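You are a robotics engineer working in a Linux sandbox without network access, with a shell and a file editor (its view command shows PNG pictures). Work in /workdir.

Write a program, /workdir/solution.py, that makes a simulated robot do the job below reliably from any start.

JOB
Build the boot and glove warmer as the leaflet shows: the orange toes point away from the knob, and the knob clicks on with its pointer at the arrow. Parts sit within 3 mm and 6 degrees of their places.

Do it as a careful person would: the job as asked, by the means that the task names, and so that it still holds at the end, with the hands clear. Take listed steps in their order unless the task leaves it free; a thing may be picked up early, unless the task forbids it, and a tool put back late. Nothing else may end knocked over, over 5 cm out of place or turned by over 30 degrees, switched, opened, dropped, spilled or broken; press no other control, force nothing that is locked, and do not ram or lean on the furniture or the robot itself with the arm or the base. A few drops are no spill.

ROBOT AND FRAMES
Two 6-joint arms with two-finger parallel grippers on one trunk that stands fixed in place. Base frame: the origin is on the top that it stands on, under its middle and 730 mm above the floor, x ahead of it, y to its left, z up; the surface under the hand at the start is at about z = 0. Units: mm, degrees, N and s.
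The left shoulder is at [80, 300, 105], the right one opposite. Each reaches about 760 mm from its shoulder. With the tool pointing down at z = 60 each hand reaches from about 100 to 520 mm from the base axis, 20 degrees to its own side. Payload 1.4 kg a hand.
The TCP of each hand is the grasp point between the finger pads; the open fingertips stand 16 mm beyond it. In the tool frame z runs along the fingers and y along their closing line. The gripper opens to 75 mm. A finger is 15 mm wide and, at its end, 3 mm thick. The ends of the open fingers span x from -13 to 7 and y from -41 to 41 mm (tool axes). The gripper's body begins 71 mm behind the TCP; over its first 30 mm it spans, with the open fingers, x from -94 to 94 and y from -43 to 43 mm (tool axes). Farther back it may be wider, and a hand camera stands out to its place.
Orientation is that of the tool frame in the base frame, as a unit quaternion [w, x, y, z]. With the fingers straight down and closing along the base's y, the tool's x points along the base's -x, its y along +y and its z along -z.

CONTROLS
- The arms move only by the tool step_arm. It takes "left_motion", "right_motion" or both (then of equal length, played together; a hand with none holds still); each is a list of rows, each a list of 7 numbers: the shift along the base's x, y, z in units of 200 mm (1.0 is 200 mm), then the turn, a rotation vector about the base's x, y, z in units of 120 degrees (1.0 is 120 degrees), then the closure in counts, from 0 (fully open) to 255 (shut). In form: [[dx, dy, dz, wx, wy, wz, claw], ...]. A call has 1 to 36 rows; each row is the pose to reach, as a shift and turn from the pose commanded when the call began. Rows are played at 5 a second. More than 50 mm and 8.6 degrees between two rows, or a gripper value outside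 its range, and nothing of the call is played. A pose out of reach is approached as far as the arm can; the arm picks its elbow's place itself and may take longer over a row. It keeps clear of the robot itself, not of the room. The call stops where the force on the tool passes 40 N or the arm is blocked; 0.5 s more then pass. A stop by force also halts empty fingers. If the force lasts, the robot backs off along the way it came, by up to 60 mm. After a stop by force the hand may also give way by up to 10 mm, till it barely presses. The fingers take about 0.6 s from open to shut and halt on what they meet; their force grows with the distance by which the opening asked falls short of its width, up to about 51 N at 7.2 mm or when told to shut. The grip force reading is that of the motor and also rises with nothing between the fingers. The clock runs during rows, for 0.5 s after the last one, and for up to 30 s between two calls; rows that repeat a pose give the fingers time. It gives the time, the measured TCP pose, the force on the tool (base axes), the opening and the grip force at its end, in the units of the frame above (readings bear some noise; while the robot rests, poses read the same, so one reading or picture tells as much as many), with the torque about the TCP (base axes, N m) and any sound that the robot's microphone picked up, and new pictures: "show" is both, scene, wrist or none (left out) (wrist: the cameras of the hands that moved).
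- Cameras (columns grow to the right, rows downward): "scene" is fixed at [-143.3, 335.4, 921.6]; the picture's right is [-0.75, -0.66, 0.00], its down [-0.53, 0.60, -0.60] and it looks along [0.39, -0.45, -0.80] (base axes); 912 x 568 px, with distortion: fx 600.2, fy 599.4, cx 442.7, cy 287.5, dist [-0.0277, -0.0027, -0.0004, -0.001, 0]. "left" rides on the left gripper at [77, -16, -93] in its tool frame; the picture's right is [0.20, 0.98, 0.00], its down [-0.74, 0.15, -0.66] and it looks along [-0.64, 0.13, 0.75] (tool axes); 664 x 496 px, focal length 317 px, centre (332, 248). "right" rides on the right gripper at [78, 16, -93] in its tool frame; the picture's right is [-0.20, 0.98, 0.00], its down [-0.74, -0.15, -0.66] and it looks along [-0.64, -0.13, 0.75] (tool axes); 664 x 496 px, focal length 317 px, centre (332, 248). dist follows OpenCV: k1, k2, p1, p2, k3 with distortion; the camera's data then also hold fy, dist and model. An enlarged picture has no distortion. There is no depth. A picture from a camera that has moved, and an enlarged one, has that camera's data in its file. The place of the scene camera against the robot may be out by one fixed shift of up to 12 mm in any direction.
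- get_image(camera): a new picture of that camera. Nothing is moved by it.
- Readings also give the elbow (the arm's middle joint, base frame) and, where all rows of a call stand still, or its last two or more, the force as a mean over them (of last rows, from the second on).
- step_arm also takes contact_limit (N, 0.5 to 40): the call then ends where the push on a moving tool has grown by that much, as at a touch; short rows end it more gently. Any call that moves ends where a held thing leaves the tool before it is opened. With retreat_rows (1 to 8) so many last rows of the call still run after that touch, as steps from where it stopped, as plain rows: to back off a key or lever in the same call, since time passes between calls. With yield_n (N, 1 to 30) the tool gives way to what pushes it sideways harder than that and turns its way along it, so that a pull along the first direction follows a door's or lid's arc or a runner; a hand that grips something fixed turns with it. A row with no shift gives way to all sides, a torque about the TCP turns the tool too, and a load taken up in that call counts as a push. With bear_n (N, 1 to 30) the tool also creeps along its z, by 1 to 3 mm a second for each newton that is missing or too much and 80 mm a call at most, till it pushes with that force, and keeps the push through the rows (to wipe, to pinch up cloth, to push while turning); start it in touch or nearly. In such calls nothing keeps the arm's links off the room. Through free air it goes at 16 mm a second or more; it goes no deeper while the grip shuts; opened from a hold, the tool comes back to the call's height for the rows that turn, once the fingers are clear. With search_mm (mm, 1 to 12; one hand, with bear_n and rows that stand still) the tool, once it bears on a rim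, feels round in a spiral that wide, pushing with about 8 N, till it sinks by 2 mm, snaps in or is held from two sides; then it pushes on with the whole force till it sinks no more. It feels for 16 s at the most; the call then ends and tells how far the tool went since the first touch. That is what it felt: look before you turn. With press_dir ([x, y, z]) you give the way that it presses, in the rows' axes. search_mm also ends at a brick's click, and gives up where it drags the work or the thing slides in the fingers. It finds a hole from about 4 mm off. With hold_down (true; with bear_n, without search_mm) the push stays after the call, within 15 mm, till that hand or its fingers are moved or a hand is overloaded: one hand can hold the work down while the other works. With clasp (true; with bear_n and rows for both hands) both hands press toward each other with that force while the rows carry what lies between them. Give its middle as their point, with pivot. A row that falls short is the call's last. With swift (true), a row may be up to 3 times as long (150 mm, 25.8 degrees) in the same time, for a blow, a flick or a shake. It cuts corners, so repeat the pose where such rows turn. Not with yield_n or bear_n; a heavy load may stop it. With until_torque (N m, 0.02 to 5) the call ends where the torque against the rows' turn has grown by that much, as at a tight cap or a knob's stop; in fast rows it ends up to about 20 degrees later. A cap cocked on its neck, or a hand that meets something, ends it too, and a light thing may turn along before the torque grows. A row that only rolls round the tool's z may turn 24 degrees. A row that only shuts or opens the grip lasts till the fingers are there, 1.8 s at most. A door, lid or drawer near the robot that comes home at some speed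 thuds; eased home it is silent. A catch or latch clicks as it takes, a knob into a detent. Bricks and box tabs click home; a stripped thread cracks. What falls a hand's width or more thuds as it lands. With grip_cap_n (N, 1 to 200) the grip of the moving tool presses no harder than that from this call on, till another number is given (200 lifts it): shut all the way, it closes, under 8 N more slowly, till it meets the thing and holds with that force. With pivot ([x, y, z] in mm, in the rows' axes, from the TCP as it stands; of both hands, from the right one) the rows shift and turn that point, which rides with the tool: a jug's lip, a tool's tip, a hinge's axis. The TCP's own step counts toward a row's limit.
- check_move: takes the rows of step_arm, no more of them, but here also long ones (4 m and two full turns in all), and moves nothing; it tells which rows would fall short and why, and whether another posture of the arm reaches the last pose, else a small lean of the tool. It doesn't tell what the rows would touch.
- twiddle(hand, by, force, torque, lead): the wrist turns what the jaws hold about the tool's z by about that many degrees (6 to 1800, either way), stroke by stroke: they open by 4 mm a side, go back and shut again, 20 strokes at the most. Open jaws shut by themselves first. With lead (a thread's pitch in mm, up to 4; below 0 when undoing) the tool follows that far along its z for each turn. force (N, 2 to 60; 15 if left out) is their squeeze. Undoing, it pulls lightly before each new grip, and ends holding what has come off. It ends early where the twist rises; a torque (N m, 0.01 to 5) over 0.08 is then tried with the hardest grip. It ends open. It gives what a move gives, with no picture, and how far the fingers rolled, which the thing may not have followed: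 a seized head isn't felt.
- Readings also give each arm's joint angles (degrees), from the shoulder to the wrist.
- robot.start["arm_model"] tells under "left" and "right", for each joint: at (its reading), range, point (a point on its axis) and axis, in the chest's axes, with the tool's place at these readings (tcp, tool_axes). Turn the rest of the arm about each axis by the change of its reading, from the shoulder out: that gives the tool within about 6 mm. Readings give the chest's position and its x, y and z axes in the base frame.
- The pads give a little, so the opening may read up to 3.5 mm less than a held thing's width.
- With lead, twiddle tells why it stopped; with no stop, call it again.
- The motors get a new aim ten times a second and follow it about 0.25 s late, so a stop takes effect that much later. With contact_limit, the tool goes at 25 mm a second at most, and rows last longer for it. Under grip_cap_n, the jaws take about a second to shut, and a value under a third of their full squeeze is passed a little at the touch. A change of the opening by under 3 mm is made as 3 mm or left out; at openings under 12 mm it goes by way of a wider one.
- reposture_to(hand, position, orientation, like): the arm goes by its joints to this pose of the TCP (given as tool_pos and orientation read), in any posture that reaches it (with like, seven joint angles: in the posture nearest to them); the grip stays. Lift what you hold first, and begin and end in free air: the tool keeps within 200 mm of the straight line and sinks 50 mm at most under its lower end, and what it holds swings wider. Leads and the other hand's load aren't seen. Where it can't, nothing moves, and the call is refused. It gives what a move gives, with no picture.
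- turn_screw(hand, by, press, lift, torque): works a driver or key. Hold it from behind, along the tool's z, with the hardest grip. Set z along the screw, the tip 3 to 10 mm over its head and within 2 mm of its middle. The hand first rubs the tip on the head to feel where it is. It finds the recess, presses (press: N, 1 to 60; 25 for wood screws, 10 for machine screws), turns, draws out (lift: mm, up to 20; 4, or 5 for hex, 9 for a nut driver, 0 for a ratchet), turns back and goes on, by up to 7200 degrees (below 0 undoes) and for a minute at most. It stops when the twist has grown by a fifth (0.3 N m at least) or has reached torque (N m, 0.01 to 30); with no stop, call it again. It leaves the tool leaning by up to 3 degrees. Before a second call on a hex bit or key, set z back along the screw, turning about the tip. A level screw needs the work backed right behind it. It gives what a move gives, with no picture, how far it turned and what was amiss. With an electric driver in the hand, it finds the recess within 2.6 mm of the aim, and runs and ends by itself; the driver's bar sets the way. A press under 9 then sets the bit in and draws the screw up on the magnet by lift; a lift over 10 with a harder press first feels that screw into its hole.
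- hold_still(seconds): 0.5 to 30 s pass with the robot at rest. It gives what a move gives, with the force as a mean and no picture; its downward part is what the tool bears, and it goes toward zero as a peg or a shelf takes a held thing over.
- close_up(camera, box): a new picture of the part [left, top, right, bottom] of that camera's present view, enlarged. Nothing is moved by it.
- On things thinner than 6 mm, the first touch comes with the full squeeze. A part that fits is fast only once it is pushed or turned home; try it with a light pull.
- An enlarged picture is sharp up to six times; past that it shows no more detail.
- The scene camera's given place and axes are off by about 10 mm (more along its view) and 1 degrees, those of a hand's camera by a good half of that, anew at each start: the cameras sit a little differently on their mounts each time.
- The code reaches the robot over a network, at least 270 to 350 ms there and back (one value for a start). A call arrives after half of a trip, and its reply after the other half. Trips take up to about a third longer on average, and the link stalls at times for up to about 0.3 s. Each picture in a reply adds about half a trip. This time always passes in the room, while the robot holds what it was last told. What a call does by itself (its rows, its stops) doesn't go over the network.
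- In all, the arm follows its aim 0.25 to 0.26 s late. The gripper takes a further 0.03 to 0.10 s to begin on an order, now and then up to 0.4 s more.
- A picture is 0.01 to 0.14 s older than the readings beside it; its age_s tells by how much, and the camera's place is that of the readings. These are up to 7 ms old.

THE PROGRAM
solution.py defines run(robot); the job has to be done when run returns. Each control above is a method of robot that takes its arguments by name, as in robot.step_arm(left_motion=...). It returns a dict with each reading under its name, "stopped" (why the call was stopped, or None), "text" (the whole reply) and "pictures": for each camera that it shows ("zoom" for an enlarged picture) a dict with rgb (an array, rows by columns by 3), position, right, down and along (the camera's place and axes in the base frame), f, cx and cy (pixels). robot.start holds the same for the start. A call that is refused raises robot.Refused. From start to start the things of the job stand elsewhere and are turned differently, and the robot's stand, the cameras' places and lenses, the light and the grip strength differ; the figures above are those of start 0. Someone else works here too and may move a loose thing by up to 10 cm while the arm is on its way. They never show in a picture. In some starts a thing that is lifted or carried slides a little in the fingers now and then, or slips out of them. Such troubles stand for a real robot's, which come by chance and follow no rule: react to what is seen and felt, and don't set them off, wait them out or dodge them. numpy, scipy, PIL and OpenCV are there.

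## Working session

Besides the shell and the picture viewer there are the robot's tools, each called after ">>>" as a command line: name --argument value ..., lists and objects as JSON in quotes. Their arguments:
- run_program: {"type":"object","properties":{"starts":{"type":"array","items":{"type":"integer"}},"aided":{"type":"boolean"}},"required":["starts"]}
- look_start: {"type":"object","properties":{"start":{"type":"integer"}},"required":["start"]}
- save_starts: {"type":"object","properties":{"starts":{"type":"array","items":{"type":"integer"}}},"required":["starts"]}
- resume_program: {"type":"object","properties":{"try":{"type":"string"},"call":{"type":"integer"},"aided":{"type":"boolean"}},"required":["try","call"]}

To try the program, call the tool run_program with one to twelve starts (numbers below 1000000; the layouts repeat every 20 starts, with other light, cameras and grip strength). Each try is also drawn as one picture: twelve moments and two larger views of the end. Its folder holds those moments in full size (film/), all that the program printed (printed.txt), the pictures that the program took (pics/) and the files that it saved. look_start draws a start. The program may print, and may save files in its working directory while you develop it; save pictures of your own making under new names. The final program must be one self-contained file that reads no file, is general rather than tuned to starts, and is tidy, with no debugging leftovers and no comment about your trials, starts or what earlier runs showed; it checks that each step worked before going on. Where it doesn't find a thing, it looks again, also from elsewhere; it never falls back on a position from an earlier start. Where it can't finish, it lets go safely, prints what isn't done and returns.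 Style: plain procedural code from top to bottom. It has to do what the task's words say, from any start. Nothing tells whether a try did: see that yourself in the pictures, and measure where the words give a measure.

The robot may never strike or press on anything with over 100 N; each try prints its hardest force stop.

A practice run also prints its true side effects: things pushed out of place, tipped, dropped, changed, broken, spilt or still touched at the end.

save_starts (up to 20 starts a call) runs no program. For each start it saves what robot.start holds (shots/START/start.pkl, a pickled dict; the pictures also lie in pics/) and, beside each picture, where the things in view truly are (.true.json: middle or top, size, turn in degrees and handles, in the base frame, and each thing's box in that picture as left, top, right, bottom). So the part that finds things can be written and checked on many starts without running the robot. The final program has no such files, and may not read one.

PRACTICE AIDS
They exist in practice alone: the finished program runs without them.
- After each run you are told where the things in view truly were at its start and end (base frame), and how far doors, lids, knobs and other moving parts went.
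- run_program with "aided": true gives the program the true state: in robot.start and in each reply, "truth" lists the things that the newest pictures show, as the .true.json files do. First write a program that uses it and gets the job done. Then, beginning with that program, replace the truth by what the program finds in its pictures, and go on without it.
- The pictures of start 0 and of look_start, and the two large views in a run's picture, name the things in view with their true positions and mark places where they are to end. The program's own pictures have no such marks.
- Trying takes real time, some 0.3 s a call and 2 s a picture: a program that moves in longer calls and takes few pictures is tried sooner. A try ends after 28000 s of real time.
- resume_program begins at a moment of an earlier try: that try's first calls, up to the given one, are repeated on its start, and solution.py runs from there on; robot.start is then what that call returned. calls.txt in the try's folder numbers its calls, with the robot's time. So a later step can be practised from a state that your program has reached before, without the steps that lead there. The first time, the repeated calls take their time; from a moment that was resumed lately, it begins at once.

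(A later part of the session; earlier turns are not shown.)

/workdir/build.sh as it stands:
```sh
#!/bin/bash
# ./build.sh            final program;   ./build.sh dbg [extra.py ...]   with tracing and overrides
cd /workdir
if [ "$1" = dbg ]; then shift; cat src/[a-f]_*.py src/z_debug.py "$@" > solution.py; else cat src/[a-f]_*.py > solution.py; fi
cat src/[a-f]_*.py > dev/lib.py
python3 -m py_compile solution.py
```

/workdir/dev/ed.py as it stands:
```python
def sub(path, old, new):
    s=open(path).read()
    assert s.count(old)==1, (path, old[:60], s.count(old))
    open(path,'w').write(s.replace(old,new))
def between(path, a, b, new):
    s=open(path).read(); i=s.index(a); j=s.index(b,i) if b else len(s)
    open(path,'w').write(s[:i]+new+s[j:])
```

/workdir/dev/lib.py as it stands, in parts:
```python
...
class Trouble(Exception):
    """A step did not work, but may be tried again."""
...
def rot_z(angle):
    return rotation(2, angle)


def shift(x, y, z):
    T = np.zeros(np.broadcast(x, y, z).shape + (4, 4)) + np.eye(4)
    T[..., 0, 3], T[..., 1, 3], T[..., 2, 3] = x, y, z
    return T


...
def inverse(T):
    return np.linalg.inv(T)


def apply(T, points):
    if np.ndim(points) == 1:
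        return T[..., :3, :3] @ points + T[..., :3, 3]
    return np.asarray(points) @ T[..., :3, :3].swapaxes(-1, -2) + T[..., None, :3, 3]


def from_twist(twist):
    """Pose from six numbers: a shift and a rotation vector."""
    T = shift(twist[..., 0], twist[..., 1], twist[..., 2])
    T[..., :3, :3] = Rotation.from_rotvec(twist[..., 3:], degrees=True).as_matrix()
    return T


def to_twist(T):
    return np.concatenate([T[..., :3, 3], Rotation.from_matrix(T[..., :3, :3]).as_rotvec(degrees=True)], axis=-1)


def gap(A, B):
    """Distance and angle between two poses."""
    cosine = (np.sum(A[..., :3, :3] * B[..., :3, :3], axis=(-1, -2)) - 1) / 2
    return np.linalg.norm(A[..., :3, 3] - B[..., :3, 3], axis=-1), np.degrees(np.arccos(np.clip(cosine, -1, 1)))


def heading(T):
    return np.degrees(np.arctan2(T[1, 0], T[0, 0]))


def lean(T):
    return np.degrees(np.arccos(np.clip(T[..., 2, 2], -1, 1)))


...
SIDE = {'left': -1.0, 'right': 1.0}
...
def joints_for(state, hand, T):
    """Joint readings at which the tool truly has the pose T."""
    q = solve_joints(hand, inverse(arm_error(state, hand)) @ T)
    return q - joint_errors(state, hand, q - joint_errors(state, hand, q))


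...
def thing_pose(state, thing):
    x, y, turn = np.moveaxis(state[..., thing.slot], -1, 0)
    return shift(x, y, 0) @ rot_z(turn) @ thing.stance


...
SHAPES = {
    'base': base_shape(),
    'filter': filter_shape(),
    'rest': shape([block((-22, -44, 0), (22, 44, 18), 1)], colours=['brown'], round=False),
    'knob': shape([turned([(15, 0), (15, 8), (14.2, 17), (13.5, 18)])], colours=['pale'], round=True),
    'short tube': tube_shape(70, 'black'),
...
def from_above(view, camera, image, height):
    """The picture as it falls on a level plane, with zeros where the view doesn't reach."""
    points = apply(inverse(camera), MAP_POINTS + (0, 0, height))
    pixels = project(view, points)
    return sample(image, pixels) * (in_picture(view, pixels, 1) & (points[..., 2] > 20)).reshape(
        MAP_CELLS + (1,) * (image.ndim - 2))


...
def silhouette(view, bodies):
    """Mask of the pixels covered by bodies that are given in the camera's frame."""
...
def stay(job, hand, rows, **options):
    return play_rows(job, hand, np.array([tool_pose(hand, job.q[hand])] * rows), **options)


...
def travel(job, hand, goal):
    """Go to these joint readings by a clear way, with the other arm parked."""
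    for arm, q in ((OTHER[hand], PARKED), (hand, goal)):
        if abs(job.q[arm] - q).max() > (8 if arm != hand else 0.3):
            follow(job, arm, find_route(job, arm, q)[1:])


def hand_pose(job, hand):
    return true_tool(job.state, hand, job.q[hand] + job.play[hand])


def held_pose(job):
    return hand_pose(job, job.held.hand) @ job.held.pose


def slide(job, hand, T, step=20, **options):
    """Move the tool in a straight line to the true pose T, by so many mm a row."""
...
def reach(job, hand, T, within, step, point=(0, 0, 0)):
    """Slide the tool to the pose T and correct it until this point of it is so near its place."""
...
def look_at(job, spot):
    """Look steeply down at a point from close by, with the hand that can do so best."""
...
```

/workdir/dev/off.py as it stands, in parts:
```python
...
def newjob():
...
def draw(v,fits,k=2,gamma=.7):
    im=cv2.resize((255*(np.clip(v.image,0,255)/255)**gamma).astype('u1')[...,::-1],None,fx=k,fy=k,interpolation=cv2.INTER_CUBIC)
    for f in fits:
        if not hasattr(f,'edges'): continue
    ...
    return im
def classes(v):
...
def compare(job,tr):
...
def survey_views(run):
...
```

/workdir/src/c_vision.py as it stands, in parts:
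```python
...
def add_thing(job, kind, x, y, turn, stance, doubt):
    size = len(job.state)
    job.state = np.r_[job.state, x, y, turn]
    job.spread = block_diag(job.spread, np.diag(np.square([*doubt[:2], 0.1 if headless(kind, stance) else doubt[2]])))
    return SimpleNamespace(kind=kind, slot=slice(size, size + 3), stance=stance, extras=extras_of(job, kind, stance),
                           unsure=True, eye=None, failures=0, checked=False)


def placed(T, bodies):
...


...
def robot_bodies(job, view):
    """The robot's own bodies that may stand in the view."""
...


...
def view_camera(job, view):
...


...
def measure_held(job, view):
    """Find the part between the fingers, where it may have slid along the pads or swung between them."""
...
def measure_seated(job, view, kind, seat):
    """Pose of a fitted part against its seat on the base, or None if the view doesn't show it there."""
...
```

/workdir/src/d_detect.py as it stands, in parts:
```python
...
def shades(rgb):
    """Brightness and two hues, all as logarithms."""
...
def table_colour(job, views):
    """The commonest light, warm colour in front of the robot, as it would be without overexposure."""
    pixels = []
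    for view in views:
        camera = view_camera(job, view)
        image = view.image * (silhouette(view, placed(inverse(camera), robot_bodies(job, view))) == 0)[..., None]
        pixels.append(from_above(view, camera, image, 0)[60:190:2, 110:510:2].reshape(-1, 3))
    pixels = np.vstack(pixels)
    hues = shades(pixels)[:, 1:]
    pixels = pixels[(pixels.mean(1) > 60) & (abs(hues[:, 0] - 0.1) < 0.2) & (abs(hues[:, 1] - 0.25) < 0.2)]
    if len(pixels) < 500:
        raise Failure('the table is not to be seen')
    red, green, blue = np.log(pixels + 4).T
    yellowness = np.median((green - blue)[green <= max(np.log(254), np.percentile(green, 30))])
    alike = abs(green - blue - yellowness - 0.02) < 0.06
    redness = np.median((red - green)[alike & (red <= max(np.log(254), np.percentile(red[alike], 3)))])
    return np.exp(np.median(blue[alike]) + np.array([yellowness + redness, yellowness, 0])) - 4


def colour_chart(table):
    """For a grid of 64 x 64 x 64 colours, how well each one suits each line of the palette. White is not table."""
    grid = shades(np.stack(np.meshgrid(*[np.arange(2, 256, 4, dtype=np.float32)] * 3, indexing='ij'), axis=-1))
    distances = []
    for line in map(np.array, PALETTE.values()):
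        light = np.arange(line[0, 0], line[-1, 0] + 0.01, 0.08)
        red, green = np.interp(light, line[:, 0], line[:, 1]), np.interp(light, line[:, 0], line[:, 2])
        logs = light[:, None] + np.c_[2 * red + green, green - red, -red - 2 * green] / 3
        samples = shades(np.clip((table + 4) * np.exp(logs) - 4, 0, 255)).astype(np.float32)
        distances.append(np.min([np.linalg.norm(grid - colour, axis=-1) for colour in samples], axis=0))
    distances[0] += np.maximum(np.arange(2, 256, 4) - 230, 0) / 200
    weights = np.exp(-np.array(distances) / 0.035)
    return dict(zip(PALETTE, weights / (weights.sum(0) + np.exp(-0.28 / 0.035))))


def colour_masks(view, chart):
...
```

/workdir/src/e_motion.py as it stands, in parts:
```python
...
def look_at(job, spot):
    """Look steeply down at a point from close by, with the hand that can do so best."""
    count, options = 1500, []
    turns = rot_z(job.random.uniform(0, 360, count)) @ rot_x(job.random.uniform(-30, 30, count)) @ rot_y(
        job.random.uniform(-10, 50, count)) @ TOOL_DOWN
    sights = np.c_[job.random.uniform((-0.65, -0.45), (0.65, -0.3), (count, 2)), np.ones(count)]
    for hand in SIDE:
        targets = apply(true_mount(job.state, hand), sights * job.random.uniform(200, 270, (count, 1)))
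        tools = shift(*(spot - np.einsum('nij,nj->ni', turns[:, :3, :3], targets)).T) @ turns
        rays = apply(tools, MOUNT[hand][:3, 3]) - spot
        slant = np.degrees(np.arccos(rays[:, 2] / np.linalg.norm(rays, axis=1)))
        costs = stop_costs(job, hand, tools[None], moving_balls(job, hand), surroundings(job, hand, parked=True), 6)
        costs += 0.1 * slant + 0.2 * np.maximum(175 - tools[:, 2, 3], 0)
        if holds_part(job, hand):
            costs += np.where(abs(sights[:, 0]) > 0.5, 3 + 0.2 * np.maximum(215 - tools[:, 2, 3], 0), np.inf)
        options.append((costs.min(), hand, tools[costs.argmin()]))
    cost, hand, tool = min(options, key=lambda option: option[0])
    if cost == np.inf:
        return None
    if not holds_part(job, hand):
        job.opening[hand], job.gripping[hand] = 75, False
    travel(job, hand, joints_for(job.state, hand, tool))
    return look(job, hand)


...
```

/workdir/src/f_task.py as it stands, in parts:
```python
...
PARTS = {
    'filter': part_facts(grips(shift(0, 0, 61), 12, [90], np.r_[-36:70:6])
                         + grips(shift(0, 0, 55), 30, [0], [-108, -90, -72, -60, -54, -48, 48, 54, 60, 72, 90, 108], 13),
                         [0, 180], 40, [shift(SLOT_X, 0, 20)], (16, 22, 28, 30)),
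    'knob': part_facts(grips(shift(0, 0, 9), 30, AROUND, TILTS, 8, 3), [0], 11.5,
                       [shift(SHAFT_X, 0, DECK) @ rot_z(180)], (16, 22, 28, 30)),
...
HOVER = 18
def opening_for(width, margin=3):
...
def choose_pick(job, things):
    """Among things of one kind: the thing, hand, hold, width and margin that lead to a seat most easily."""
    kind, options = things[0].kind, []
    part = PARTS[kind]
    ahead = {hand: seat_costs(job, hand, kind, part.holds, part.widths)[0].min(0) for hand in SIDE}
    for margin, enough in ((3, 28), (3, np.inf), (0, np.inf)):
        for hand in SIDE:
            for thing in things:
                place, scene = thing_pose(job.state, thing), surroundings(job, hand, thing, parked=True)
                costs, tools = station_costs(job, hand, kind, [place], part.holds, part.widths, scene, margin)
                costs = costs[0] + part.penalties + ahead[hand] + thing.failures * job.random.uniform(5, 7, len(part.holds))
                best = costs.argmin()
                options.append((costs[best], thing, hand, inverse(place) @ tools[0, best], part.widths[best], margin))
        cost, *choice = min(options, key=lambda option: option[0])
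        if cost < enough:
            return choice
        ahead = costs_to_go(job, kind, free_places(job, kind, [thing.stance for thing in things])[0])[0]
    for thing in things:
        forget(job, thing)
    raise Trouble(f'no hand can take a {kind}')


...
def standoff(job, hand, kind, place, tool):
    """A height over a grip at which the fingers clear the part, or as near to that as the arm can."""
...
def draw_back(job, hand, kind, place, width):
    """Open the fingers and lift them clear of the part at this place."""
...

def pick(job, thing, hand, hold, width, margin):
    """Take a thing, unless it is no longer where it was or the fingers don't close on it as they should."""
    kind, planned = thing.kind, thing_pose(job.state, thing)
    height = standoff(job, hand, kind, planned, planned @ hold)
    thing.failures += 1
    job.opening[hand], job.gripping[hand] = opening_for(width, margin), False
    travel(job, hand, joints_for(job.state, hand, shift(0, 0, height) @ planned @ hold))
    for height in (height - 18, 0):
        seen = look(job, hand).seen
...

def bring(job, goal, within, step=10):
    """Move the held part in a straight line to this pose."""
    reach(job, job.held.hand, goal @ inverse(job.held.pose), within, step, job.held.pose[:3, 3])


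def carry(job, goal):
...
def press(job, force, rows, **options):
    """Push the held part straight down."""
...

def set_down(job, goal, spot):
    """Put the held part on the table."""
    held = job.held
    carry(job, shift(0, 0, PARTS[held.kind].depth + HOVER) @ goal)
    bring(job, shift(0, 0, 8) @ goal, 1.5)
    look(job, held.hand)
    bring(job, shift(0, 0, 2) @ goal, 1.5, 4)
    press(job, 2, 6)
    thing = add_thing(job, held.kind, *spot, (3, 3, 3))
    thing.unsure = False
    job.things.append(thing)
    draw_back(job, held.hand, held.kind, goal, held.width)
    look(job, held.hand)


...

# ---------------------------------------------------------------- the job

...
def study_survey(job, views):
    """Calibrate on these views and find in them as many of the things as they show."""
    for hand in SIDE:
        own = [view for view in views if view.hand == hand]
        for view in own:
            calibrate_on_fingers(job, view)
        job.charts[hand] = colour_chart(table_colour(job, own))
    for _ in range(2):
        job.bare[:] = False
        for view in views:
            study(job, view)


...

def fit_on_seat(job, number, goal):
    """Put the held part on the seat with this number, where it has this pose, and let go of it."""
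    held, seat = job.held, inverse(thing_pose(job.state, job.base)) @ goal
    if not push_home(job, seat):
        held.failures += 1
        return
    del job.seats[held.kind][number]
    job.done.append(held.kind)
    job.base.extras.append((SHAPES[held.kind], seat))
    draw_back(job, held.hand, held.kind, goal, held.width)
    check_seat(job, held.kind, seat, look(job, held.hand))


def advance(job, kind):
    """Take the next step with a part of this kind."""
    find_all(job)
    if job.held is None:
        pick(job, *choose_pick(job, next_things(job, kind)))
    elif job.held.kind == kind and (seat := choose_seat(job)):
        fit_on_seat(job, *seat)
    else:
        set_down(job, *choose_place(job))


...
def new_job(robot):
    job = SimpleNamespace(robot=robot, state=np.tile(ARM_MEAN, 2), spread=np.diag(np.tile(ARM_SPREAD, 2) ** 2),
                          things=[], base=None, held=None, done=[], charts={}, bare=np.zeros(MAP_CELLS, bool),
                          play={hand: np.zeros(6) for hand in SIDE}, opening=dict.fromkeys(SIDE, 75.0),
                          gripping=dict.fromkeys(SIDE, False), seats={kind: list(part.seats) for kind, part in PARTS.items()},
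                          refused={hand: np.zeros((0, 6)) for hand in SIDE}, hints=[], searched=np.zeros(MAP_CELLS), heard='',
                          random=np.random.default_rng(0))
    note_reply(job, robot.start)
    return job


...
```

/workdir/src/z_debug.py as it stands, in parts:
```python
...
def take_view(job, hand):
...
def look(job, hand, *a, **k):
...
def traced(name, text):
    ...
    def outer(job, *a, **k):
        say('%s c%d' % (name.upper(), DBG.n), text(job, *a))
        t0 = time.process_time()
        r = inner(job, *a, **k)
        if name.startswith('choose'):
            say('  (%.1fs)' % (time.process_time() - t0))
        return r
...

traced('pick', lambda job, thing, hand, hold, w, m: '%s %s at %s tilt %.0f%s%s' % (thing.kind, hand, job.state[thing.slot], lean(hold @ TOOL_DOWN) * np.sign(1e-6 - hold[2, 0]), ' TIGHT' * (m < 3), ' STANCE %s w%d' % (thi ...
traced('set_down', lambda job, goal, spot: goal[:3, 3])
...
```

```bash
cd /workdir && cp -r src tmp/src_ctx7 && cat > tmp/e1.py <<'EOF'
import sys;sys.path.insert(0,'dev')
from ed import *
f='src/f_task.py'
between(f,'def pick(job','def bring(job','''def grasp(job, thing, hand, hold, width, margin):
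    """Grip a thing. Returns whether it was still in its place and the fingers closed on it as they should."""
    kind, planned = thing.kind, thing_pose(job.state, thing)
    height = standoff(job, hand, kind, planned, planned @ hold)
    thing.failures[hand] += 1
    job.opening[hand], job.gripping[hand] = opening_for(width, margin), False
    travel(job, hand, joints_for(job.state, hand, shift(0, 0, height) @ planned @ hold))
    for height in (height - 18, 0):
        seen = look(job, hand).seen
        if thing not in seen or max(gap(planned, thing_pose(job.state, thing))) > 12:
            thing.unsure |= thing not in seen
            return False
        reach(job, hand, shift(0, 0, height) @ thing_pose(job.state, thing) @ hold, 1.5, 15)
    look(job, hand)
    place = thing_pose(job.state, thing)
    slip = to_twist(inverse(hand_pose(job, hand)) @ place @ hold) * (1, 0, 1, 0, 1, 0)
    job.gripping[hand] = True
    if not -4.5 < stay(job, hand, 5)[hand + '_grip_width'] - width < 2:
        draw_back(job, hand, kind, place, width)
        return False
    job.held = SimpleNamespace(kind=kind, hand=hand, width=width, pose=from_twist(slip) @ inverse(hold),
                               unslipped=inverse(hold), seen=False, stance=thing.stance, failures=0)
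    job.opening[hand] = width
    if thing.extras:
        thing.kind, thing.stance, thing.extras, thing.unsure = 'rest', np.eye(4), [], False
    elif thing in job.things:
        job.things.remove(thing)
    return True


def lift(job, height, step=5):
    """Aim the held part so many mm higher."""
    slide(job, job.held.hand, shift(0, 0, height) @ hand_pose(job, job.held.hand), step)


def pick(job, thing, hand, hold, width, margin):
    if grasp(job, thing, hand, hold, width, margin):
        lift(job, PARTS[job.held.kind].depth + HOVER, 12)
        look(job, hand)


''')
between(f,'def set_down(job','# ---------------------------------------------------------------- the job','''def ease_off(job):
    """Take the push off the held part, so that the hand doesn't lurch when the fingers open."""
    def load():
        return job.reply[job.held.hand + '_ft_force'][2]

    if load() > 7:
        press(job, 1, 8)
    for _ in range(5):
        before = held_pose(job)[2, 3]
        if load() > 2.5:
            lift(job, 3.5)
        if load() <= 2.5 or held_pose(job)[2, 3] - before > 1.2:
            return


def leave(job, kind, *spot):
    """Note that a part has been left at this spot."""
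    thing = add_thing(job, kind, *spot, (3, 3, 3))
    thing.unsure = False
    job.things.append(thing)
    return thing


def set_down(job, goal, spot):
    """Put the held part on the table."""
    held = job.held
    carry(job, shift(0, 0, PARTS[held.kind].depth + HOVER) @ goal)
    bring(job, shift(0, 0, 8) @ goal, 1.5)
    look(job, held.hand)
    bring(job, shift(0, 0, 2) @ goal, 1.5, 4)
    press(job, 2, 4)
    ease_off(job)
    leave(job, held.kind, *spot)
    draw_back(job, held.hand, held.kind, goal, held.width)
    look(job, held.hand)


def twisted(kind, error):
    return abs(heading(error)) if len(PARTS[kind].turns) <= 2 else 0


def push_home(job, seat):
    """Line the held part up over its seat, given in the base's frame, and push it on. Returns whether it is home."""
    held, part = job.held, PARTS[job.held.kind]

    def above(height):
        return thing_pose(job.state, job.base) @ shift(0, 0, height) @ seat

    def error():
        return inverse(above(0)) @ held_pose(job)

    def height():
        return error()[2, 3]

    def entered():
        return -5 < height() < part.depth - 3 and np.linalg.norm(error()[:2, 3]) < 15

    planned = above(0)
    if not entered():
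        carry(job, above(part.depth + HOVER))
    for _ in range(4):
        if not entered():
            if job.base.unsure or gap(planned, above(0))[0] > 12 or not held.seen:
                return False
            bring(job, above(part.depth + 7), 1.2)
            look(job, held.hand)
            bring(job, above(part.depth + 3), 0.8, 3)
            job.heard = ''
            lift(job, part.depth - 8 - height(), 4)
        if entered():
            lift(job, max(-2.5 - height(), -16))
        else:
            press(job, 8, 9)
        if height() > part.depth - 3:
            press(job, 12, 5, search_mm=3)
        for force in part.pushes:
            home = 'snap' in job.heard if held.kind == 'knob' else height() < (0 if held.kind == 'filter' else 2)
            if entered() and not home:
                press(job, force, 8)
        ease_off(job)
        measure_held(job, take_view(job, held.hand))
        if -5 < height() < 3.5 and (held.kind != 'knob' or 'snap' in job.heard):
            if twisted(held.kind, error()) > 2.5:
                slide(job, held.hand, held_pose(job) @ rot_z(-heading(error())) @ inverse(held.pose))
            return True
        lift(job, part.depth + 10 - height(), 6)
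        look(job, held.hand)
    return False


def sits_well(kind, error):
    return error is not None and error[2, 3] < 3 and lean(error) < 5 and twisted(kind, error) < 4.5


def seat_error(job, hand, kind, seat):
    """How a part sits against its seat, or None if it isn't there. Only a fault is looked at again from elsewhere."""
    error = measure_seated(job, look(job, hand), kind, seat)
    for _ in range(2):
        if sits_well(kind, error):
            break
        view = look_at(job, apply(thing_pose(job.state, job.base) @ seat, SHAPES[kind].middle))
        again = measure_seated(job, view, kind, seat) if view else None
        error = error if again is None else again
    return error


def fit_on_seat(job, number, goal):
    """Put the held part on the seat with this number, where it has this pose, let go and correct it if need be."""
    kind, hand, width = job.held.kind, job.held.hand, job.held.width
    seat = inverse(thing_pose(job.state, job.base)) @ goal
    for _ in range(3):
        if not push_home(job, seat):
            job.held.failures += 1
            return
        hold, filled = inverse(job.held.unslipped), job.seats[kind].pop(number)
        job.done.append(kind)
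        job.base.extras.append((SHAPES[kind], seat))
        draw_back(job, hand, kind, goal, width)
        error = seat_error(job, hand, kind, seat)
        if sits_well(kind, error):
            return
        del job.done[-1], job.base.extras[-1]
        job.seats[kind].insert(number, filled)
        if error is None:
            job.hints.append(goal[:3, 3])
            break
        place = thing_pose(job.state, job.base) @ seat @ error
        thing = leave(job, kind, *place[:2, 3], heading(place), shift(0, 0, place[2, 3]))
        if not grasp(job, thing, hand, hold, width, 3):
            break
        look(job, hand)
    raise Trouble(f'the {kind} is not on its seat')


''')
between(f,'def fit_on_seat(job, number, goal):\n    """Put the held part on the seat with this number, where it has this pose, and let go of it."""','def advance(job','')
sub(f,"thing.failures * job.random.uniform(5, 7, len(part.holds))","(sum(thing.failures.values()) + thing.failures[hand]) * job.random.uniform(3, 5, len(part.holds))")
sub('src/c_vision.py',"unsure=True, eye=None, failures=0, checked=False)","unsure=True, eye=None, failures=dict.fromkeys(SIDE, 0), checked=False)")
sub('src/z_debug.py',"traced('pick',","traced('grasp',")
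EOF
python3 tmp/e1.py && sed -i "s/say('%s c%d' % (name.upper(), DBG.n)/say('%s c%d' % (name.upper().replace('GRASP', 'PICK'), DBG.n)/" src/z_debug.py && ./build.sh dbg && sed -n 205,213p src/c_vision.py; grep -n "\.eye" src/*.py | cut -c1-170; cat dev/off.py; cat tmp/v.py
```

```text
def extras_of(job, kind, stance):
    in_rest = stance is STANCES['filter'][0] and not any(thing.kind == 'rest' for thing in job.things)
    return [(SHAPES['rest'], inverse(stance))] if in_rest else []


def headless(kind, stance):
    """Whether a thing that rests like this has the same outline at any heading."""
    return SHAPES[kind].round and abs(stance[2, 2]) > 0.9

src/a_geom.py:50:    T = np.zeros(np.broadcast(x, y, z).shape + (4, 4)) + np.eye(4)
src/a_geom.py:56:    T = np.eye(4)
src/a_geom.py:158:    A[:, used] = to_twist(inverse(model(state)) @ model(state + 0.01 * np.eye(len(state))[used])).T / 0.01
src/a_geom.py:168:    return q + np.linalg.solve(A.T @ A + np.eye(6), A.T @ miss)
src/b_models.py:142:    'base': [np.eye(4)],
src/b_models.py:148:    'boot nozzle': [np.eye(4)] + resting('boot nozzle', [*rot_y([-90, 177, 54]), *rot_x([90, -90])]),
src/c_vision.py:148:    root = np.linalg.cholesky(spread + 1e-9 * np.eye(6))
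src/c_vision.py:150:    mean, scatter = np.zeros(6), 1.3 * np.eye(6)
src/c_vision.py:177:    stiffness = np.linalg.inv(spread + 1e-9 * np.eye(6))
src/c_vision.py:228:    return [(SHAPES[thing.kind], np.eye(4))] + thing.extras
src/c_vision.py:243:    return [(hand_shape(view.opening), true_tool(job.state, view.hand, view.q)), (STAND, np.eye(4)),
src/c_vision.py:244:            (arm_shape(true_links(job.state, view.hand, view.q), False), np.eye(4)),
src/c_vision.py:245:            (arm_shape(true_links(job.state, other, view.other_q), True), np.eye(4))]
src/c_vision.py:339:                             lambda T: visible_edges(view, T, [(SHAPES[held.kind], np.eye(4))], screens)))
src/c_vision.py:357:                   lambda T: visible_edges(view, T, [(SHAPES[kind], np.eye(4))], screens))
src/d_detect.py:146:                  for body, T in [(form, np.eye(4))] + extras_of(job, kind, stance) for part in body.pieces]
src/d_detect.py:201:                thing.eye = view_camera(job, view)[:3, 3]
src/d_detect.py:212:            old.slot, old.stance, old.eye, old.unsure = thing.slot, thing.stance, thing.eye, thing.unsure
src/d_detect.py:274:            if fit.share > 0.75 and (near or thing.eye is None or np.linalg.norm(eye - thing.eye) > 60):
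src/e_motion.py:53:    bodies.append((shape(arm_shape(true_links(job.state, OTHER[hand], other_q), True).pieces[2:]), np.eye(4)))
src/e_motion.py:91:    room = np.minimum(room_to_zones(STAND_ZONES, np.eye(4), read), room_to_zones(ARM_ZONES, other[1], read))
src/e_motion.py:287:    promise *= (x > -80) & (x < 560) & (abs(y) < 820) & ~footprints(table_bodies(job) + [(STAND, np.eye(4))], 6)
src/e_motion.py:300:        doubtful = next((thing for thing in job.things if thing.unsure and thing.eye is not None), None)
src/e_motion.py:308:            doubtful.eye = None
src/f_task.py:93:    scene.bodies.append((STAND, np.eye(4)))
src/f_task.py:97:    for stance in [np.eye(4)] + laid:
src/f_task.py:202:        thing.kind, thing.stance, thing.extras, thing.unsure = 'rest', np.eye(4), [], False
import sys,pickle,time;sys.path.insert(0,'/workdir/dev')
import lib;from lib import *
np.set_printoptions(precision=1,suppress=True,linewidth=170)
def newjob():
    return SimpleNamespace(state=np.tile(ARM_MEAN,2),spread=np.diag(np.tile(ARM_SPREAD,2)**2),things=[],done=[],held=None,base=None,hints=[],searched=np.zeros(MAP_CELLS),refused={h:np.zeros((0,6)) for h in SIDE},charts={},bare=np.zeros(MAP_CELLS,bool))
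def survey_log(run):
    L=pickle.load(open(f'/workdir/runs/{run}/log.pkl','rb'));V=[]
    for k,d,kw in L:
        if k=='go' and d['pictures']:
            h=kw['h'];v=make_view(d['pictures'][h],d,h);V.append(v)
    return V,L[-1][2]['truth']
def draw(v,fits,k=2,gamma=.7):
    im=cv2.resize((255*(np.clip(v.image,0,255)/255)**gamma).astype('u1')[...,::-1],None,fx=k,fy=k,interpolation=cv2.INTER_CUBIC)
    for f in fits:
        if not hasattr(f,'edges'): continue
        P,uv,n=edges_in_view(v,f.pose,f.edges)
        for u,m,g in zip((uv+.5)*k-.5,n,f.good):
            cv2.circle(im,tuple((u*16).astype(int)),16,(0,255,0) if g else (0,0,255),-1,cv2.LINE_AA,4)
    return im
def classes(v):
    C=dict(table=(120,170,190),pale=(255,255,255),black=(0,0,0),blue=(200,80,0),orange=(0,110,255),yellow=(0,255,255),brown=(20,60,110),red=(0,0,200),navy=(100,0,0))
    im=sum(v.masks[k][...,None]*np.array(c) for k,c in C.items())+(1-sum(v.masks.values()))[...,None]*np.array((200,0,200))
    return im.clip(0,255).astype('u1')
FITS=[]
_fp=lib.fit_pose
def fp(*a):
    r=_fp(*a);r.view=a[0];FITS.append(r);return r
lib.fit_pose=fp
RUNS=['006_start%d'%i for i in (23,24,27,31,35,38,19,0)]
KIND={'air filter':'filter','timer knob':'knob','filter rest':'rest','warmer base':'base'}
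def true_part(t):
    k=KIND.get(t['name'],t['name'])
    if k not in SHAPES: return None
    turn={'base':90,'filter':90,'rest':90,'boot nozzle':90,'knob':-90}.get(k,0)
    T=shift(*t['centre'][:2],t['foot_top_z'][0])@rot_z(t['yaw']+turn)
    if k=='boot nozzle': T=T@shift(-15.5,0,0)
    return SimpleNamespace(kind=k,pose=T)
def wrap(a,p=360): return (a+p/2)%p-p/2
def compare(job,tr):
    P=[p for p in map(true_part,tr) if p and p.kind!='rest'];s='';used=[]
    for p in P:
        c=[(np.linalg.norm(job.state[t.slot][:2]-p.pose[:2,3]),i) for i,t in enumerate(job.things) if t.kind==p.kind]
        if not c or min(c)[0]>35: s+=' MISS[%s %s]'%(p.kind,p.pose[:2,3]);continue
        d,i=min(c);used.append(i);t=job.things[i];s+=' %s%s:%.0f'%(p.kind[:2],'?'*int(t.unsure),d)
        if p.kind in('base','boot nozzle','filter'): s+='/%.0f'%wrap(job.state[t.slot][2]-heading(p.pose),180 if p.kind=='filter' else 360)
    for i,t in enumerate(job.things):
        if i not in used: s+=' FALSE[%s %s]'%(t.kind,job.state[t.slot])
    return s
def mapim(job):
    im=np.where(job.bare[...,None],(150,200,220),(60,60,60)).astype('u1')
    for f,T in table_bodies(job):
        for p in f.pieces: cv2.polylines(im,[cv2.convexHull(((apply(T,p.points)[:,:2]-MAP_CORNER)/CELL)[:,::-1].astype('i4'))],True,(0,0,255))
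    return im[::-1,::-1]
_CH={}
def load_look(run,n):
    import glob
    d=pickle.load(open(glob.glob(f'/workdir/runs/{run}*/look%03d.pkl'%n)[0],'rb'));job=SimpleNamespace(**d['job']);job.charts={};job.hints=getattr(job,'hints',[]);job.searched=getattr(job,'searched',np.zeros(MAP_CELLS))
    for h,t in (d['tables'] or {}).items():
        if tuple(t) not in _CH: _CH[tuple(t)]=colour_chart(t)
        job.charts[h]=_CH[tuple(t)]
    for t in job.things:
        t.extras=[(SHAPES[min(SHAPES,key=lambda k:abs(SHAPES[k].high-f.high).sum())],T) for f,T in t.extras]
    pic=dict(d['picture'],rgb=cv2.imdecode(d['jpg'],1));job.reply=d['reply']
    v=make_view(pic,d['reply'],d['hand']);v.rgb=pic['rgb'];v.pic=pic;v.call=d['call'];v.reply=d['reply']
    return job,v
def redo(job,v):
    FITS.clear();lib.take_view=lambda job,hand:v
    lib.look(job,v.hand);return list(FITS)
def layout_truth(n):
    import glob,json
    tr={}
    for f in sorted(glob.glob(f'/workdir/shots/{n%20}/pics/*.true.json')):
        d=json.load(open(f))
        for t in (d if isinstance(d,list) else d['things']): tr[(t['name'],tuple(t['centre']))]=t
    return list(tr.values())
def survey_views(run):
    import os,glob
    n=int(run.split('start')[1])
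    if os.path.exists(f'/workdir/runs/{run}/log.pkl'): V,tr=survey_log(run)
    else:
        V=[];tr=[]
        for i in range(1,13):
            d=pickle.load(open(f'/workdir/runs/{run}/look%03d.pkl'%i,'rb'));V.append(make_view(dict(d['picture'],rgb=cv2.imdecode(d['jpg'],1)),d['reply'],d['hand']));tr+=d['reply'].get('truth',[])
    u={}
    for t in tr+layout_truth(n): u.setdefault((t['name'],round(t['centre'][0]/8),round(t['centre'][1]/8)),t)
    out=[]
    for t in u.values():
        if not any(o['name']==t['name'] and np.linalg.norm(np.subtract(o['centre'],t['centre']))<10 for o in out): out.append(t)
    return V,out
def load_calls(run):
    import glob
    f=open(glob.glob(f'/workdir/runs/{run}*/calls.pkl')[0],'rb');L=[]
    try:
        while 1: L.append(pickle.load(f))
    except EOFError: pass
    return L
import sys;sys.path.insert(0,'dev')
from off import *
# usage: v.py run n[:x0,y0,x1,y1] ... ; k scale
run=sys.argv[1];ims=[];k=float(sys.argv[2]);raw='raw' in sys.argv
for a in sys.argv[3:]:
    if a=='raw': continue
    n,*box=a.split(':');job,v=load_look(run,int(n));F=[] if raw else redo(job,v)
    if raw: v.image=v.rgb.astype('f4')
    im=draw(v,F,k)
    if box: x0,y0,x1,y1=[int(int(x)*k) for x in box[0].split(',')];im=im[y0:y1,x0:x1]
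    ims.append(im)
H=max(i.shape[0] for i in ims);W=max(i.shape[1] for i in ims)
ims=[np.pad(i,((0,H-i.shape[0]),(0,W-i.shape[1]),(0,0))) for i in ims];c=max(1,min(len(ims),1500//W))
ims+=[0*ims[0]]*(-len(ims)%c)
cv2.imwrite('tmp/b.png',np.vstack([np.hstack(ims[i:i+c]) for i in range(0,len(ims),c)]))
```

```bash
cd /workdir && python3 - <<'EOF'
import sys;sys.path.insert(0,'dev')
from ed import *
sub('src/c_vision.py',"unsure=True, eye=None,","unsure=True, eye=np.zeros(3),")
EOF
./build.sh dbg; ls runs/014_start63/*.pkl | wc -l; export OMP_NUM_THREADS=1; python3 tmp/v.py 014_start63 0.7 1 2 3 4 5 6 raw; cat tmp/k4.py; cat tmp/k6.py
```

```text
72
# survey calibration quality: prediction error at each hand's first near view of the base (and later far-reaching ones)
import sys;sys.path.insert(0,'dev')
from off import *
import glob,os
from multiprocessing import Pool
cv2.setNumThreads(1)
def targets(run):
    p=f'/tmp/tg_{run}.pkl'
    if os.path.exists(p): return pickle.load(open(p,'rb'))
    out=[];last={}
    for f in sorted(glob.glob(f'runs/{run}/look*.pkl'))[12:]:
        n=int(f[-7:-4]);D=pickle.load(open(f,'rb'));h=D['hand']
        if D['job']['base'] is None or D['job']['held'] is None: continue
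        q=read_joints(D['reply'],h)
        if any(o[0]==h and abs(o[1]-q).max()<25 for o in out): continue
        job,v=load_look(run,n);T=inverse(view_camera(job,v))@thing_pose(job.state,job.base)
        if np.linalg.norm(T[:3,3])>330: continue
        fit=measure_thing(job,v,job.base,(10,10,10,2,2,2))
        if fit.share>.8 and fit.count>150: out.append((h,q,fit.pose))
    pickle.dump(out,open(p,'wb'));return out
def one(run):
    V,tr=survey_views(run);job=newjob();lib.study_survey(job,V)
    b=[t for t in job.things if t.kind=='base'];E=[]
    if b:
        for h,q,P in targets(run):
            model=lambda s:inverse(true_camera(s,h,q+s[...,-6:]))@thing_pose(s,b[0])
            s=np.r_[job.state,np.zeros(6)];A=sensitivity(model,s,np.r_[ARM_STATE[h],b[0].slot,-6:0])
            S=A@block_diag(job.spread,np.diag(JOINT_PLAY**2))@A.T+np.diag([.3]*3+[.03]*3);m=to_twist(inverse(model(s))@P)
            tip=inverse(true_mount(job.state,h))[:3,3]
            E.append((np.linalg.norm(apply(inverse(P),tip)-apply(inverse(model(s)),tip)),m@np.linalg.solve(S,m)))
    c=compare(job,tr)
    return run,np.array(E).reshape(-1,2),' '.join(x for x in c.replace(' MISS','|MISS').replace(' FALSE','|FALSE').replace('] ',']|').split('|') if x.startswith(('MISS','FALSE'))),c.count('?')
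if __name__=='__main__':
    runs=[os.path.basename(r) for a in sys.argv[1:] for r in sorted(glob.glob(f'runs/{a}*'))]
    with Pool(2) as p: O=p.map(one,runs,1)
    for r,E,c,u in O: print(r,'err',E[:,0].max(initial=0).round(1),'chi',E[:,1].max(initial=0).round(0),c,'unsure',u)
    E=np.vstack([o[1] for o in O]);print('err',np.percentile(E[:,0],[50,90,100]),'chi',np.percentile(E[:,1],[50,90,100]))
import sys;sys.path.insert(0,'dev')
from off import *
def why(job,thing,margin=0,top=4):
    kind=thing.kind;part=PARTS[kind];place=thing_pose(job.state,thing);print(kind,place[:3,3],heading(place).round(),thing.stance[2])
    for hand in SIDE:
        scene=surroundings(job,hand,thing,parked=True)
        tools=(place@part.turns[:,None]@part.holds).reshape(-1,4,4);W=np.tile(part.widths,len(part.turns))
        ok=(abs(tools[:,2,1])<.14)&(tools[:,2,2]<-.3);tools=tools[ok];W=W[ok];R=[]
        for w in set(W):
            t=tools[W==w];stops=shift(0,0,[[0],[part.depth+HOVER]])@t;q=joints_for(job.state,hand,stops);room=joint_room(q).min(0);f=room>-8
            if not f.any(): continue
            balls=hand_balls(hand,opening_for(w,margin));qq=q[:,f].reshape(-1,6)
            g=clearances(job,hand,qq,balls,scene,0).reshape(2,f.sum(),-1).min(0)
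            empty=SimpleNamespace(bodies=[],fields=[],other_q=scene.other_q);g2=clearances(job,hand,qq,balls,empty,0).reshape(2,f.sum(),-1).min(0)
            allb=np.vstack([balls,[(l,-1,-1,-1) for l,_,_ in ARM_BALLS]])
            for i in range(f.sum()): R.append((min(g[i].min()+3,room[f][i]),'w%d'%w,'room %.1f gap %.1f self %.1f'%(room[f][i],g[i].min(),g2[i].min()),allb[g[i].argmin()],q[0][f][i],'tilt %.0f'%lean(t[f][i]@TOOL_DOWN),'refused' if refused(job,hand,q[:,f][:,i]).any() else ''))
        for r in sorted(R,key=lambda r:-r[0])[:top]: print('  ',hand,*r[1:])
if __name__=='__main__':
    for run,n,kind in (('013_start57',25,'knob'),('013_start58',15,'filter')):
        job,v=load_look(run,n);redo(job,v)
        for t in job.things:
            if t.kind==kind: why(job,t)
```

View /workdir/tmp/b.png

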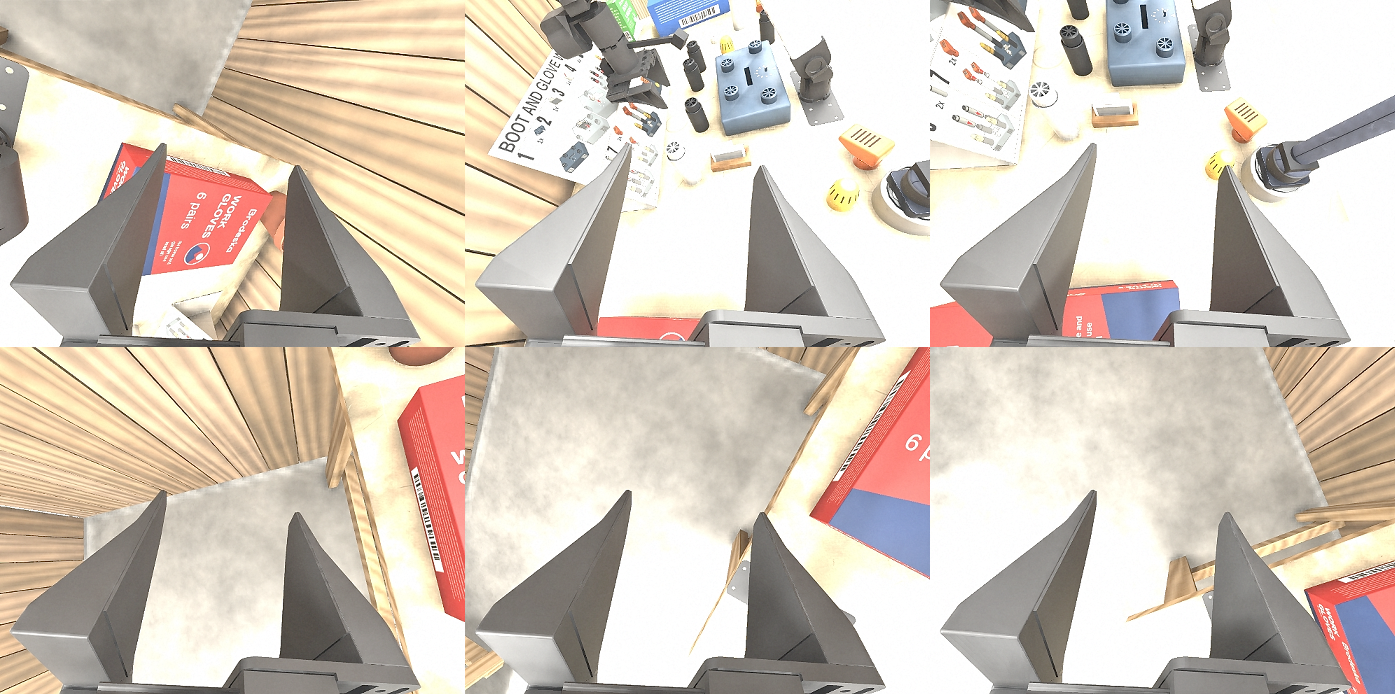

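```bash
cd /workdir && cat > tmp/e2.py <<'EOF'
import sys;sys.path.insert(0,'dev')
from ed import *
f='src/d_detect.py'
sub(f,"""    hues = shades(pixels)[:, 1:]
    pixels = pixels[(pixels.mean(1) > 60) & (abs(hues[:, 0] - 0.1) < 0.2) & (abs(hues[:, 1] - 0.25) < 0.2)]
    if len(pixels) < 500:""","""    hues, white = shades(pixels)[:, 1:], np.sum(pixels.min(1) > 243)
    pixels = pixels[(pixels.mean(1) > 60) & (abs(hues[:, 0] - 0.1) < 0.2) & (abs(hues[:, 1] - 0.25) < 0.2)]
    if white > len(pixels):
        return np.array([380.0, 350, 285])
    if len(pixels) < 500:""")
sub(f,"""how well each one suits each line of the palette. White is not table.\"\"\"""","""how well each one suits each line of the palette.\"\"\"""")
sub(f,"np.maximum(np.arange(2, 256, 4) - 230, 0) / 200","np.maximum(np.arange(2, 256, 4) - max(230, 1.25 * table[2]), 0) / 200")
f='src/f_task.py'
sub(f,"""        job.charts[hand] = colour_chart(table_colour(job, own))
""","""        table = table_colour(job, own)
        job.charts[hand], job.glare[hand] = colour_chart(table), max(table[2] - 200, 0) / 25
""")
sub(f,"done=[], charts={},","done=[], charts={}, glare={},")
sub(f,"""                costs = costs[0] + part.penalties + ahead[hand] + (sum(thing.failures.values()) + thing.failures[hand]) * job.random.uniform(3, 5, len(part.holds))
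""","""                setbacks = (sum(thing.failures.values()) + thing.failures[hand]) * job.random.uniform(3, 5, len(part.holds))
                costs = costs[0] + part.penalties + ahead[hand] + setbacks + job.glare[hand]
""")
sub('src/e_motion.py',"options.append((costs.min(), hand, tools[costs.argmin()]))","options.append((costs.min() + job.glare[hand] + job.random.uniform(0, 3), hand, tools[costs.argmin()]))")
sub('dev/off.py',"charts={},bare","charts={},glare={},bare")
sub('dev/off.py',"job.charts={};job.hints","job.charts={};job.glare=getattr(job,'glare',dict(left=0,right=0));job.hints")
sub('dev/off.py',"    for t in job.things:\n        t.extras=[(SH","    for t in job.things:\n        if not isinstance(getattr(t,'failures',0),dict): t.failures=dict(left=0,right=0)\n        t.extras=[(SH")
EOF
python3 tmp/e2.py && ./build.sh dbg && cat > tmp/k12.py <<'EOF'
import sys;sys.path.insert(0,'dev')
from off import *
run=sys.argv[1]
V,tr=survey_views(run);job=newjob()
_t=lib.table_colour
def tc(j,v):
    t=_t(j,v);print(v[0].hand,t);return t
lib.table_colour=tc
lib.study_survey(job,V);print(compare(job,tr))
ims=[]
for i in (1,2,7,8):
    v=V[i];v.masks=colour_masks(v,job.charts[v.hand]);ims.append(np.hstack([draw(v,[],1,1),classes(v)]))
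cv2.imwrite('tmp/b.png',cv2.resize(np.vstack([np.hstack(ims[:2]),np.hstack(ims[2:])]),None,fx=.55,fy=.55,interpolation=cv2.INTER_AREA))
EOF
export OMP_NUM_THREADS=1; time python3 tmp/k12.py 014_start63
```

```text
left [198.9 189.1 170.6]
right [186.2 168.3 134. ]
 sh:6 sh:6 sh:5 sh:6 MISS[long tube [ 367. -127.]] MISS[boot nozzle [ 26.8 -92.9]] gl:5 lo:6 bo:7/-0 gl:6 MISS[filter [ 275. -151.]] kn:7 ba:5/-0 FALSE[filter [505.2 -81.5 457.5]]
real	0m33.315s
user	0m33.242s
sys	0m0.260s
```

View /workdir/tmp/b.png

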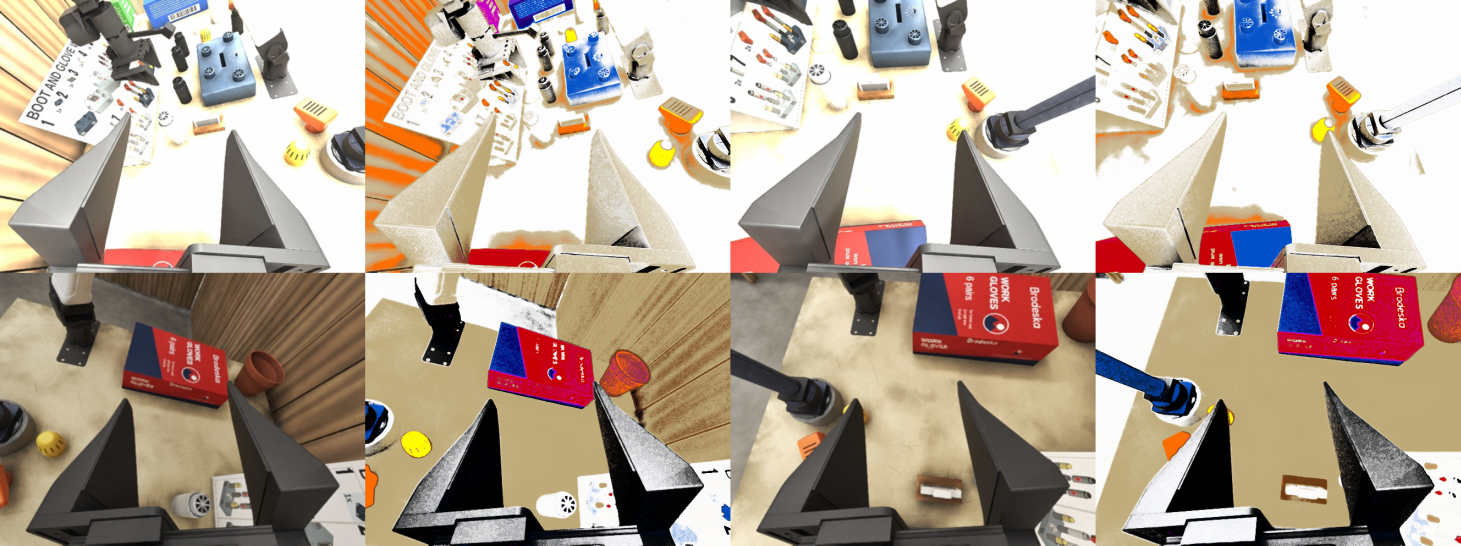

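```bash
cd /workdir && cat > tmp/k13.py <<'EOF'
import sys;sys.path.insert(0,'dev')
from off import *
import glob,os
out=[]
for run in [os.path.basename(r) for a in ('011','013','014','006') for r in sorted(glob.glob(f'runs/{a}*'))]:
    try: V,tr=survey_views(run)
    except Exception as e: continue
    job=newjob()
    for hand in SIDE:
        pixels=[]
        for view in V:
            if view.hand!=hand: continue
            camera = view_camera(job, view)
            image = view.image * (silhouette(view, placed(inverse(camera), robot_bodies(job, view))) == 0)[..., None]
            pixels.append(from_above(view, camera, image, 0)[60:190:2, 110:510:2].reshape(-1, 3))
        pixels=np.vstack(pixels);hues=shades(pixels)[:,1:]
        white=np.sum(pixels.min(1)>243);warm=np.sum((pixels.mean(1) > 60) & (abs(hues[:, 0] - 0.1) < 0.2) & (abs(hues[:, 1] - 0.25) < 0.2))
        out.append((white/warm,run,hand,white,warm,table_colour(job,[v for v in V if v.hand==hand])))
for o in sorted(out,key=lambda o:-o[0])[:12]: print('%.2f'%o[0],*o[1:])
print(len(out))
EOF
export OMP_NUM_THREADS=1; time python3 tmp/k13.py; sed -n 5,12p src/c_vision.py
```

```text
0.73 014_start63 left 6523 8884 [198.  188.3 169.9]
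0.02 006_start31 left 312 14331 [275.7 223.1 171.9]
0.02 014_start61 right 268 16908 [224.9 222.7 187.1]
0.00 011_start50 left 70 15275 [212.8 191.2 153.2]
0.00 011_start47 right 53 12374 [212.3 191.3 151.4]
0.00 013_start59 right 57 16359 [230.5 205.3 166.5]
0.00 013_start57 left 41 16885 [216.6 200.6 163.2]
0.00 006_start27 right 23 10738 [181.1 171.4 141.8]
0.00 011_start50 right 25 11974 [188.6 180.9 153.4]
0.00 013_start68 right 33 16966 [239.6 212.6 170.3]
0.00 014_start61 left 25 14310 [213.6 203.4 170. ]
0.00 014_start70 right 23 13486 [208.  198.8 163.1]
68
def make_view(picture, reply, hand):
    """A hand camera's picture with the readings that go with it."""
    image = cv2.GaussianBlur(picture['rgb'].astype(np.float32), (0, 0), 0.7)
    return SimpleNamespace(image=image, f=picture['f'], centre=np.array([picture['cx'], picture['cy']]) - 0.5,
                           size=np.array(image.shape[1::-1]), slopes={}, hand=hand, q=read_joints(reply, hand),
                           other_q=read_joints(reply, OTHER[hand]), opening=reply[hand + '_grip_width'])


real	0m17.414s
user	0m17.476s
sys	0m0.586s
```

```bash
cd /workdir && sed -i 's/    if white > len(pixels):/    if white > 0.2 * len(pixels):/' src/d_detect.py && ./build.sh dbg && export OMP_NUM_THREADS=1; python3 tmp/k12.py 014_start63; cat > tmp/k14.py <<'EOF'
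import sys;sys.path.insert(0,'dev')
from off import *
for run in ('014_start63','014_start61','013_start59'):
  V,tr=survey_views(run);job=newjob();own=[v for v in V if v.hand=='right'];base=[v.image.copy() for v in own];t0=table_colour(job,own)
  for b in (170,190,205,220,235,250,270):
    for v,im in zip(own,base): v.image=np.minimum(im*b/t0[2],255)
    print(run,t0*b/t0[2],table_colour(job,own))
EOF
python3 tmp/k14.py
```

```text
left [380. 350. 285.]
right [186.2 168.3 134. ]
 sh:6 sh:6 sh:6 sh:7 MISS[long tube [ 367. -127.]] MISS[boot nozzle [ 26.8 -92.9]] gl?:5 lo:7 bo:8/-0 gl:7 MISS[filter [ 275. -151.]] kn:8 ba:6/0 FALSE[filter [532.6 -76.9 271.7]]
014_start63 [236.6 213.7 170. ] [233.6 207.2 162.2]
014_start63 [264.5 238.9 190. ] [250.5 218.6 169. ]
014_start63 [285.4 257.7 205. ] [380. 350. 285.]
014_start63 [306.2 276.6 220. ] [380. 350. 285.]
014_start63 [327.1 295.4 235. ] [380. 350. 285.]
014_start63 [348.  314.3 250. ] [380. 350. 285.]
014_start63 [375.8 339.4 270. ] [380. 350. 285.]
014_start61 [204.4 202.4 170. ] [204.7 202.9 170.9]
014_start61 [228.4 226.2 190. ] [228.3 225.9 189.3]
014_start61 [246.4 244.1 205. ] [238.3 233.1 190.9]
014_start61 [264.5 261.9 220. ] [380. 350. 285.]
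014_start61 [282.5 279.8 235. ] [380. 350. 285.]
014_start61 [300.5 297.7 250. ] [380. 350. 285.]
014_start61 [324.6 321.5 270. ] [380. 350. 285.]
013_start59 [235.4 209.6 170. ] [236.3 209.6 170. ]
013_start59 [263.1 234.3 190. ] [259.9 224.6 178.6]
013_start59 [283.9 252.7 205. ] [256.1 219.2 171.3]
013_start59 [304.6 271.2 220. ] [380. 350. 285.]
013_start59 [325.4 289.7 235. ] [380. 350. 285.]
013_start59 [346.2 308.2 250. ] [380. 350. 285.]
013_start59 [373.9 332.9 270. ] [380. 350. 285.]
```

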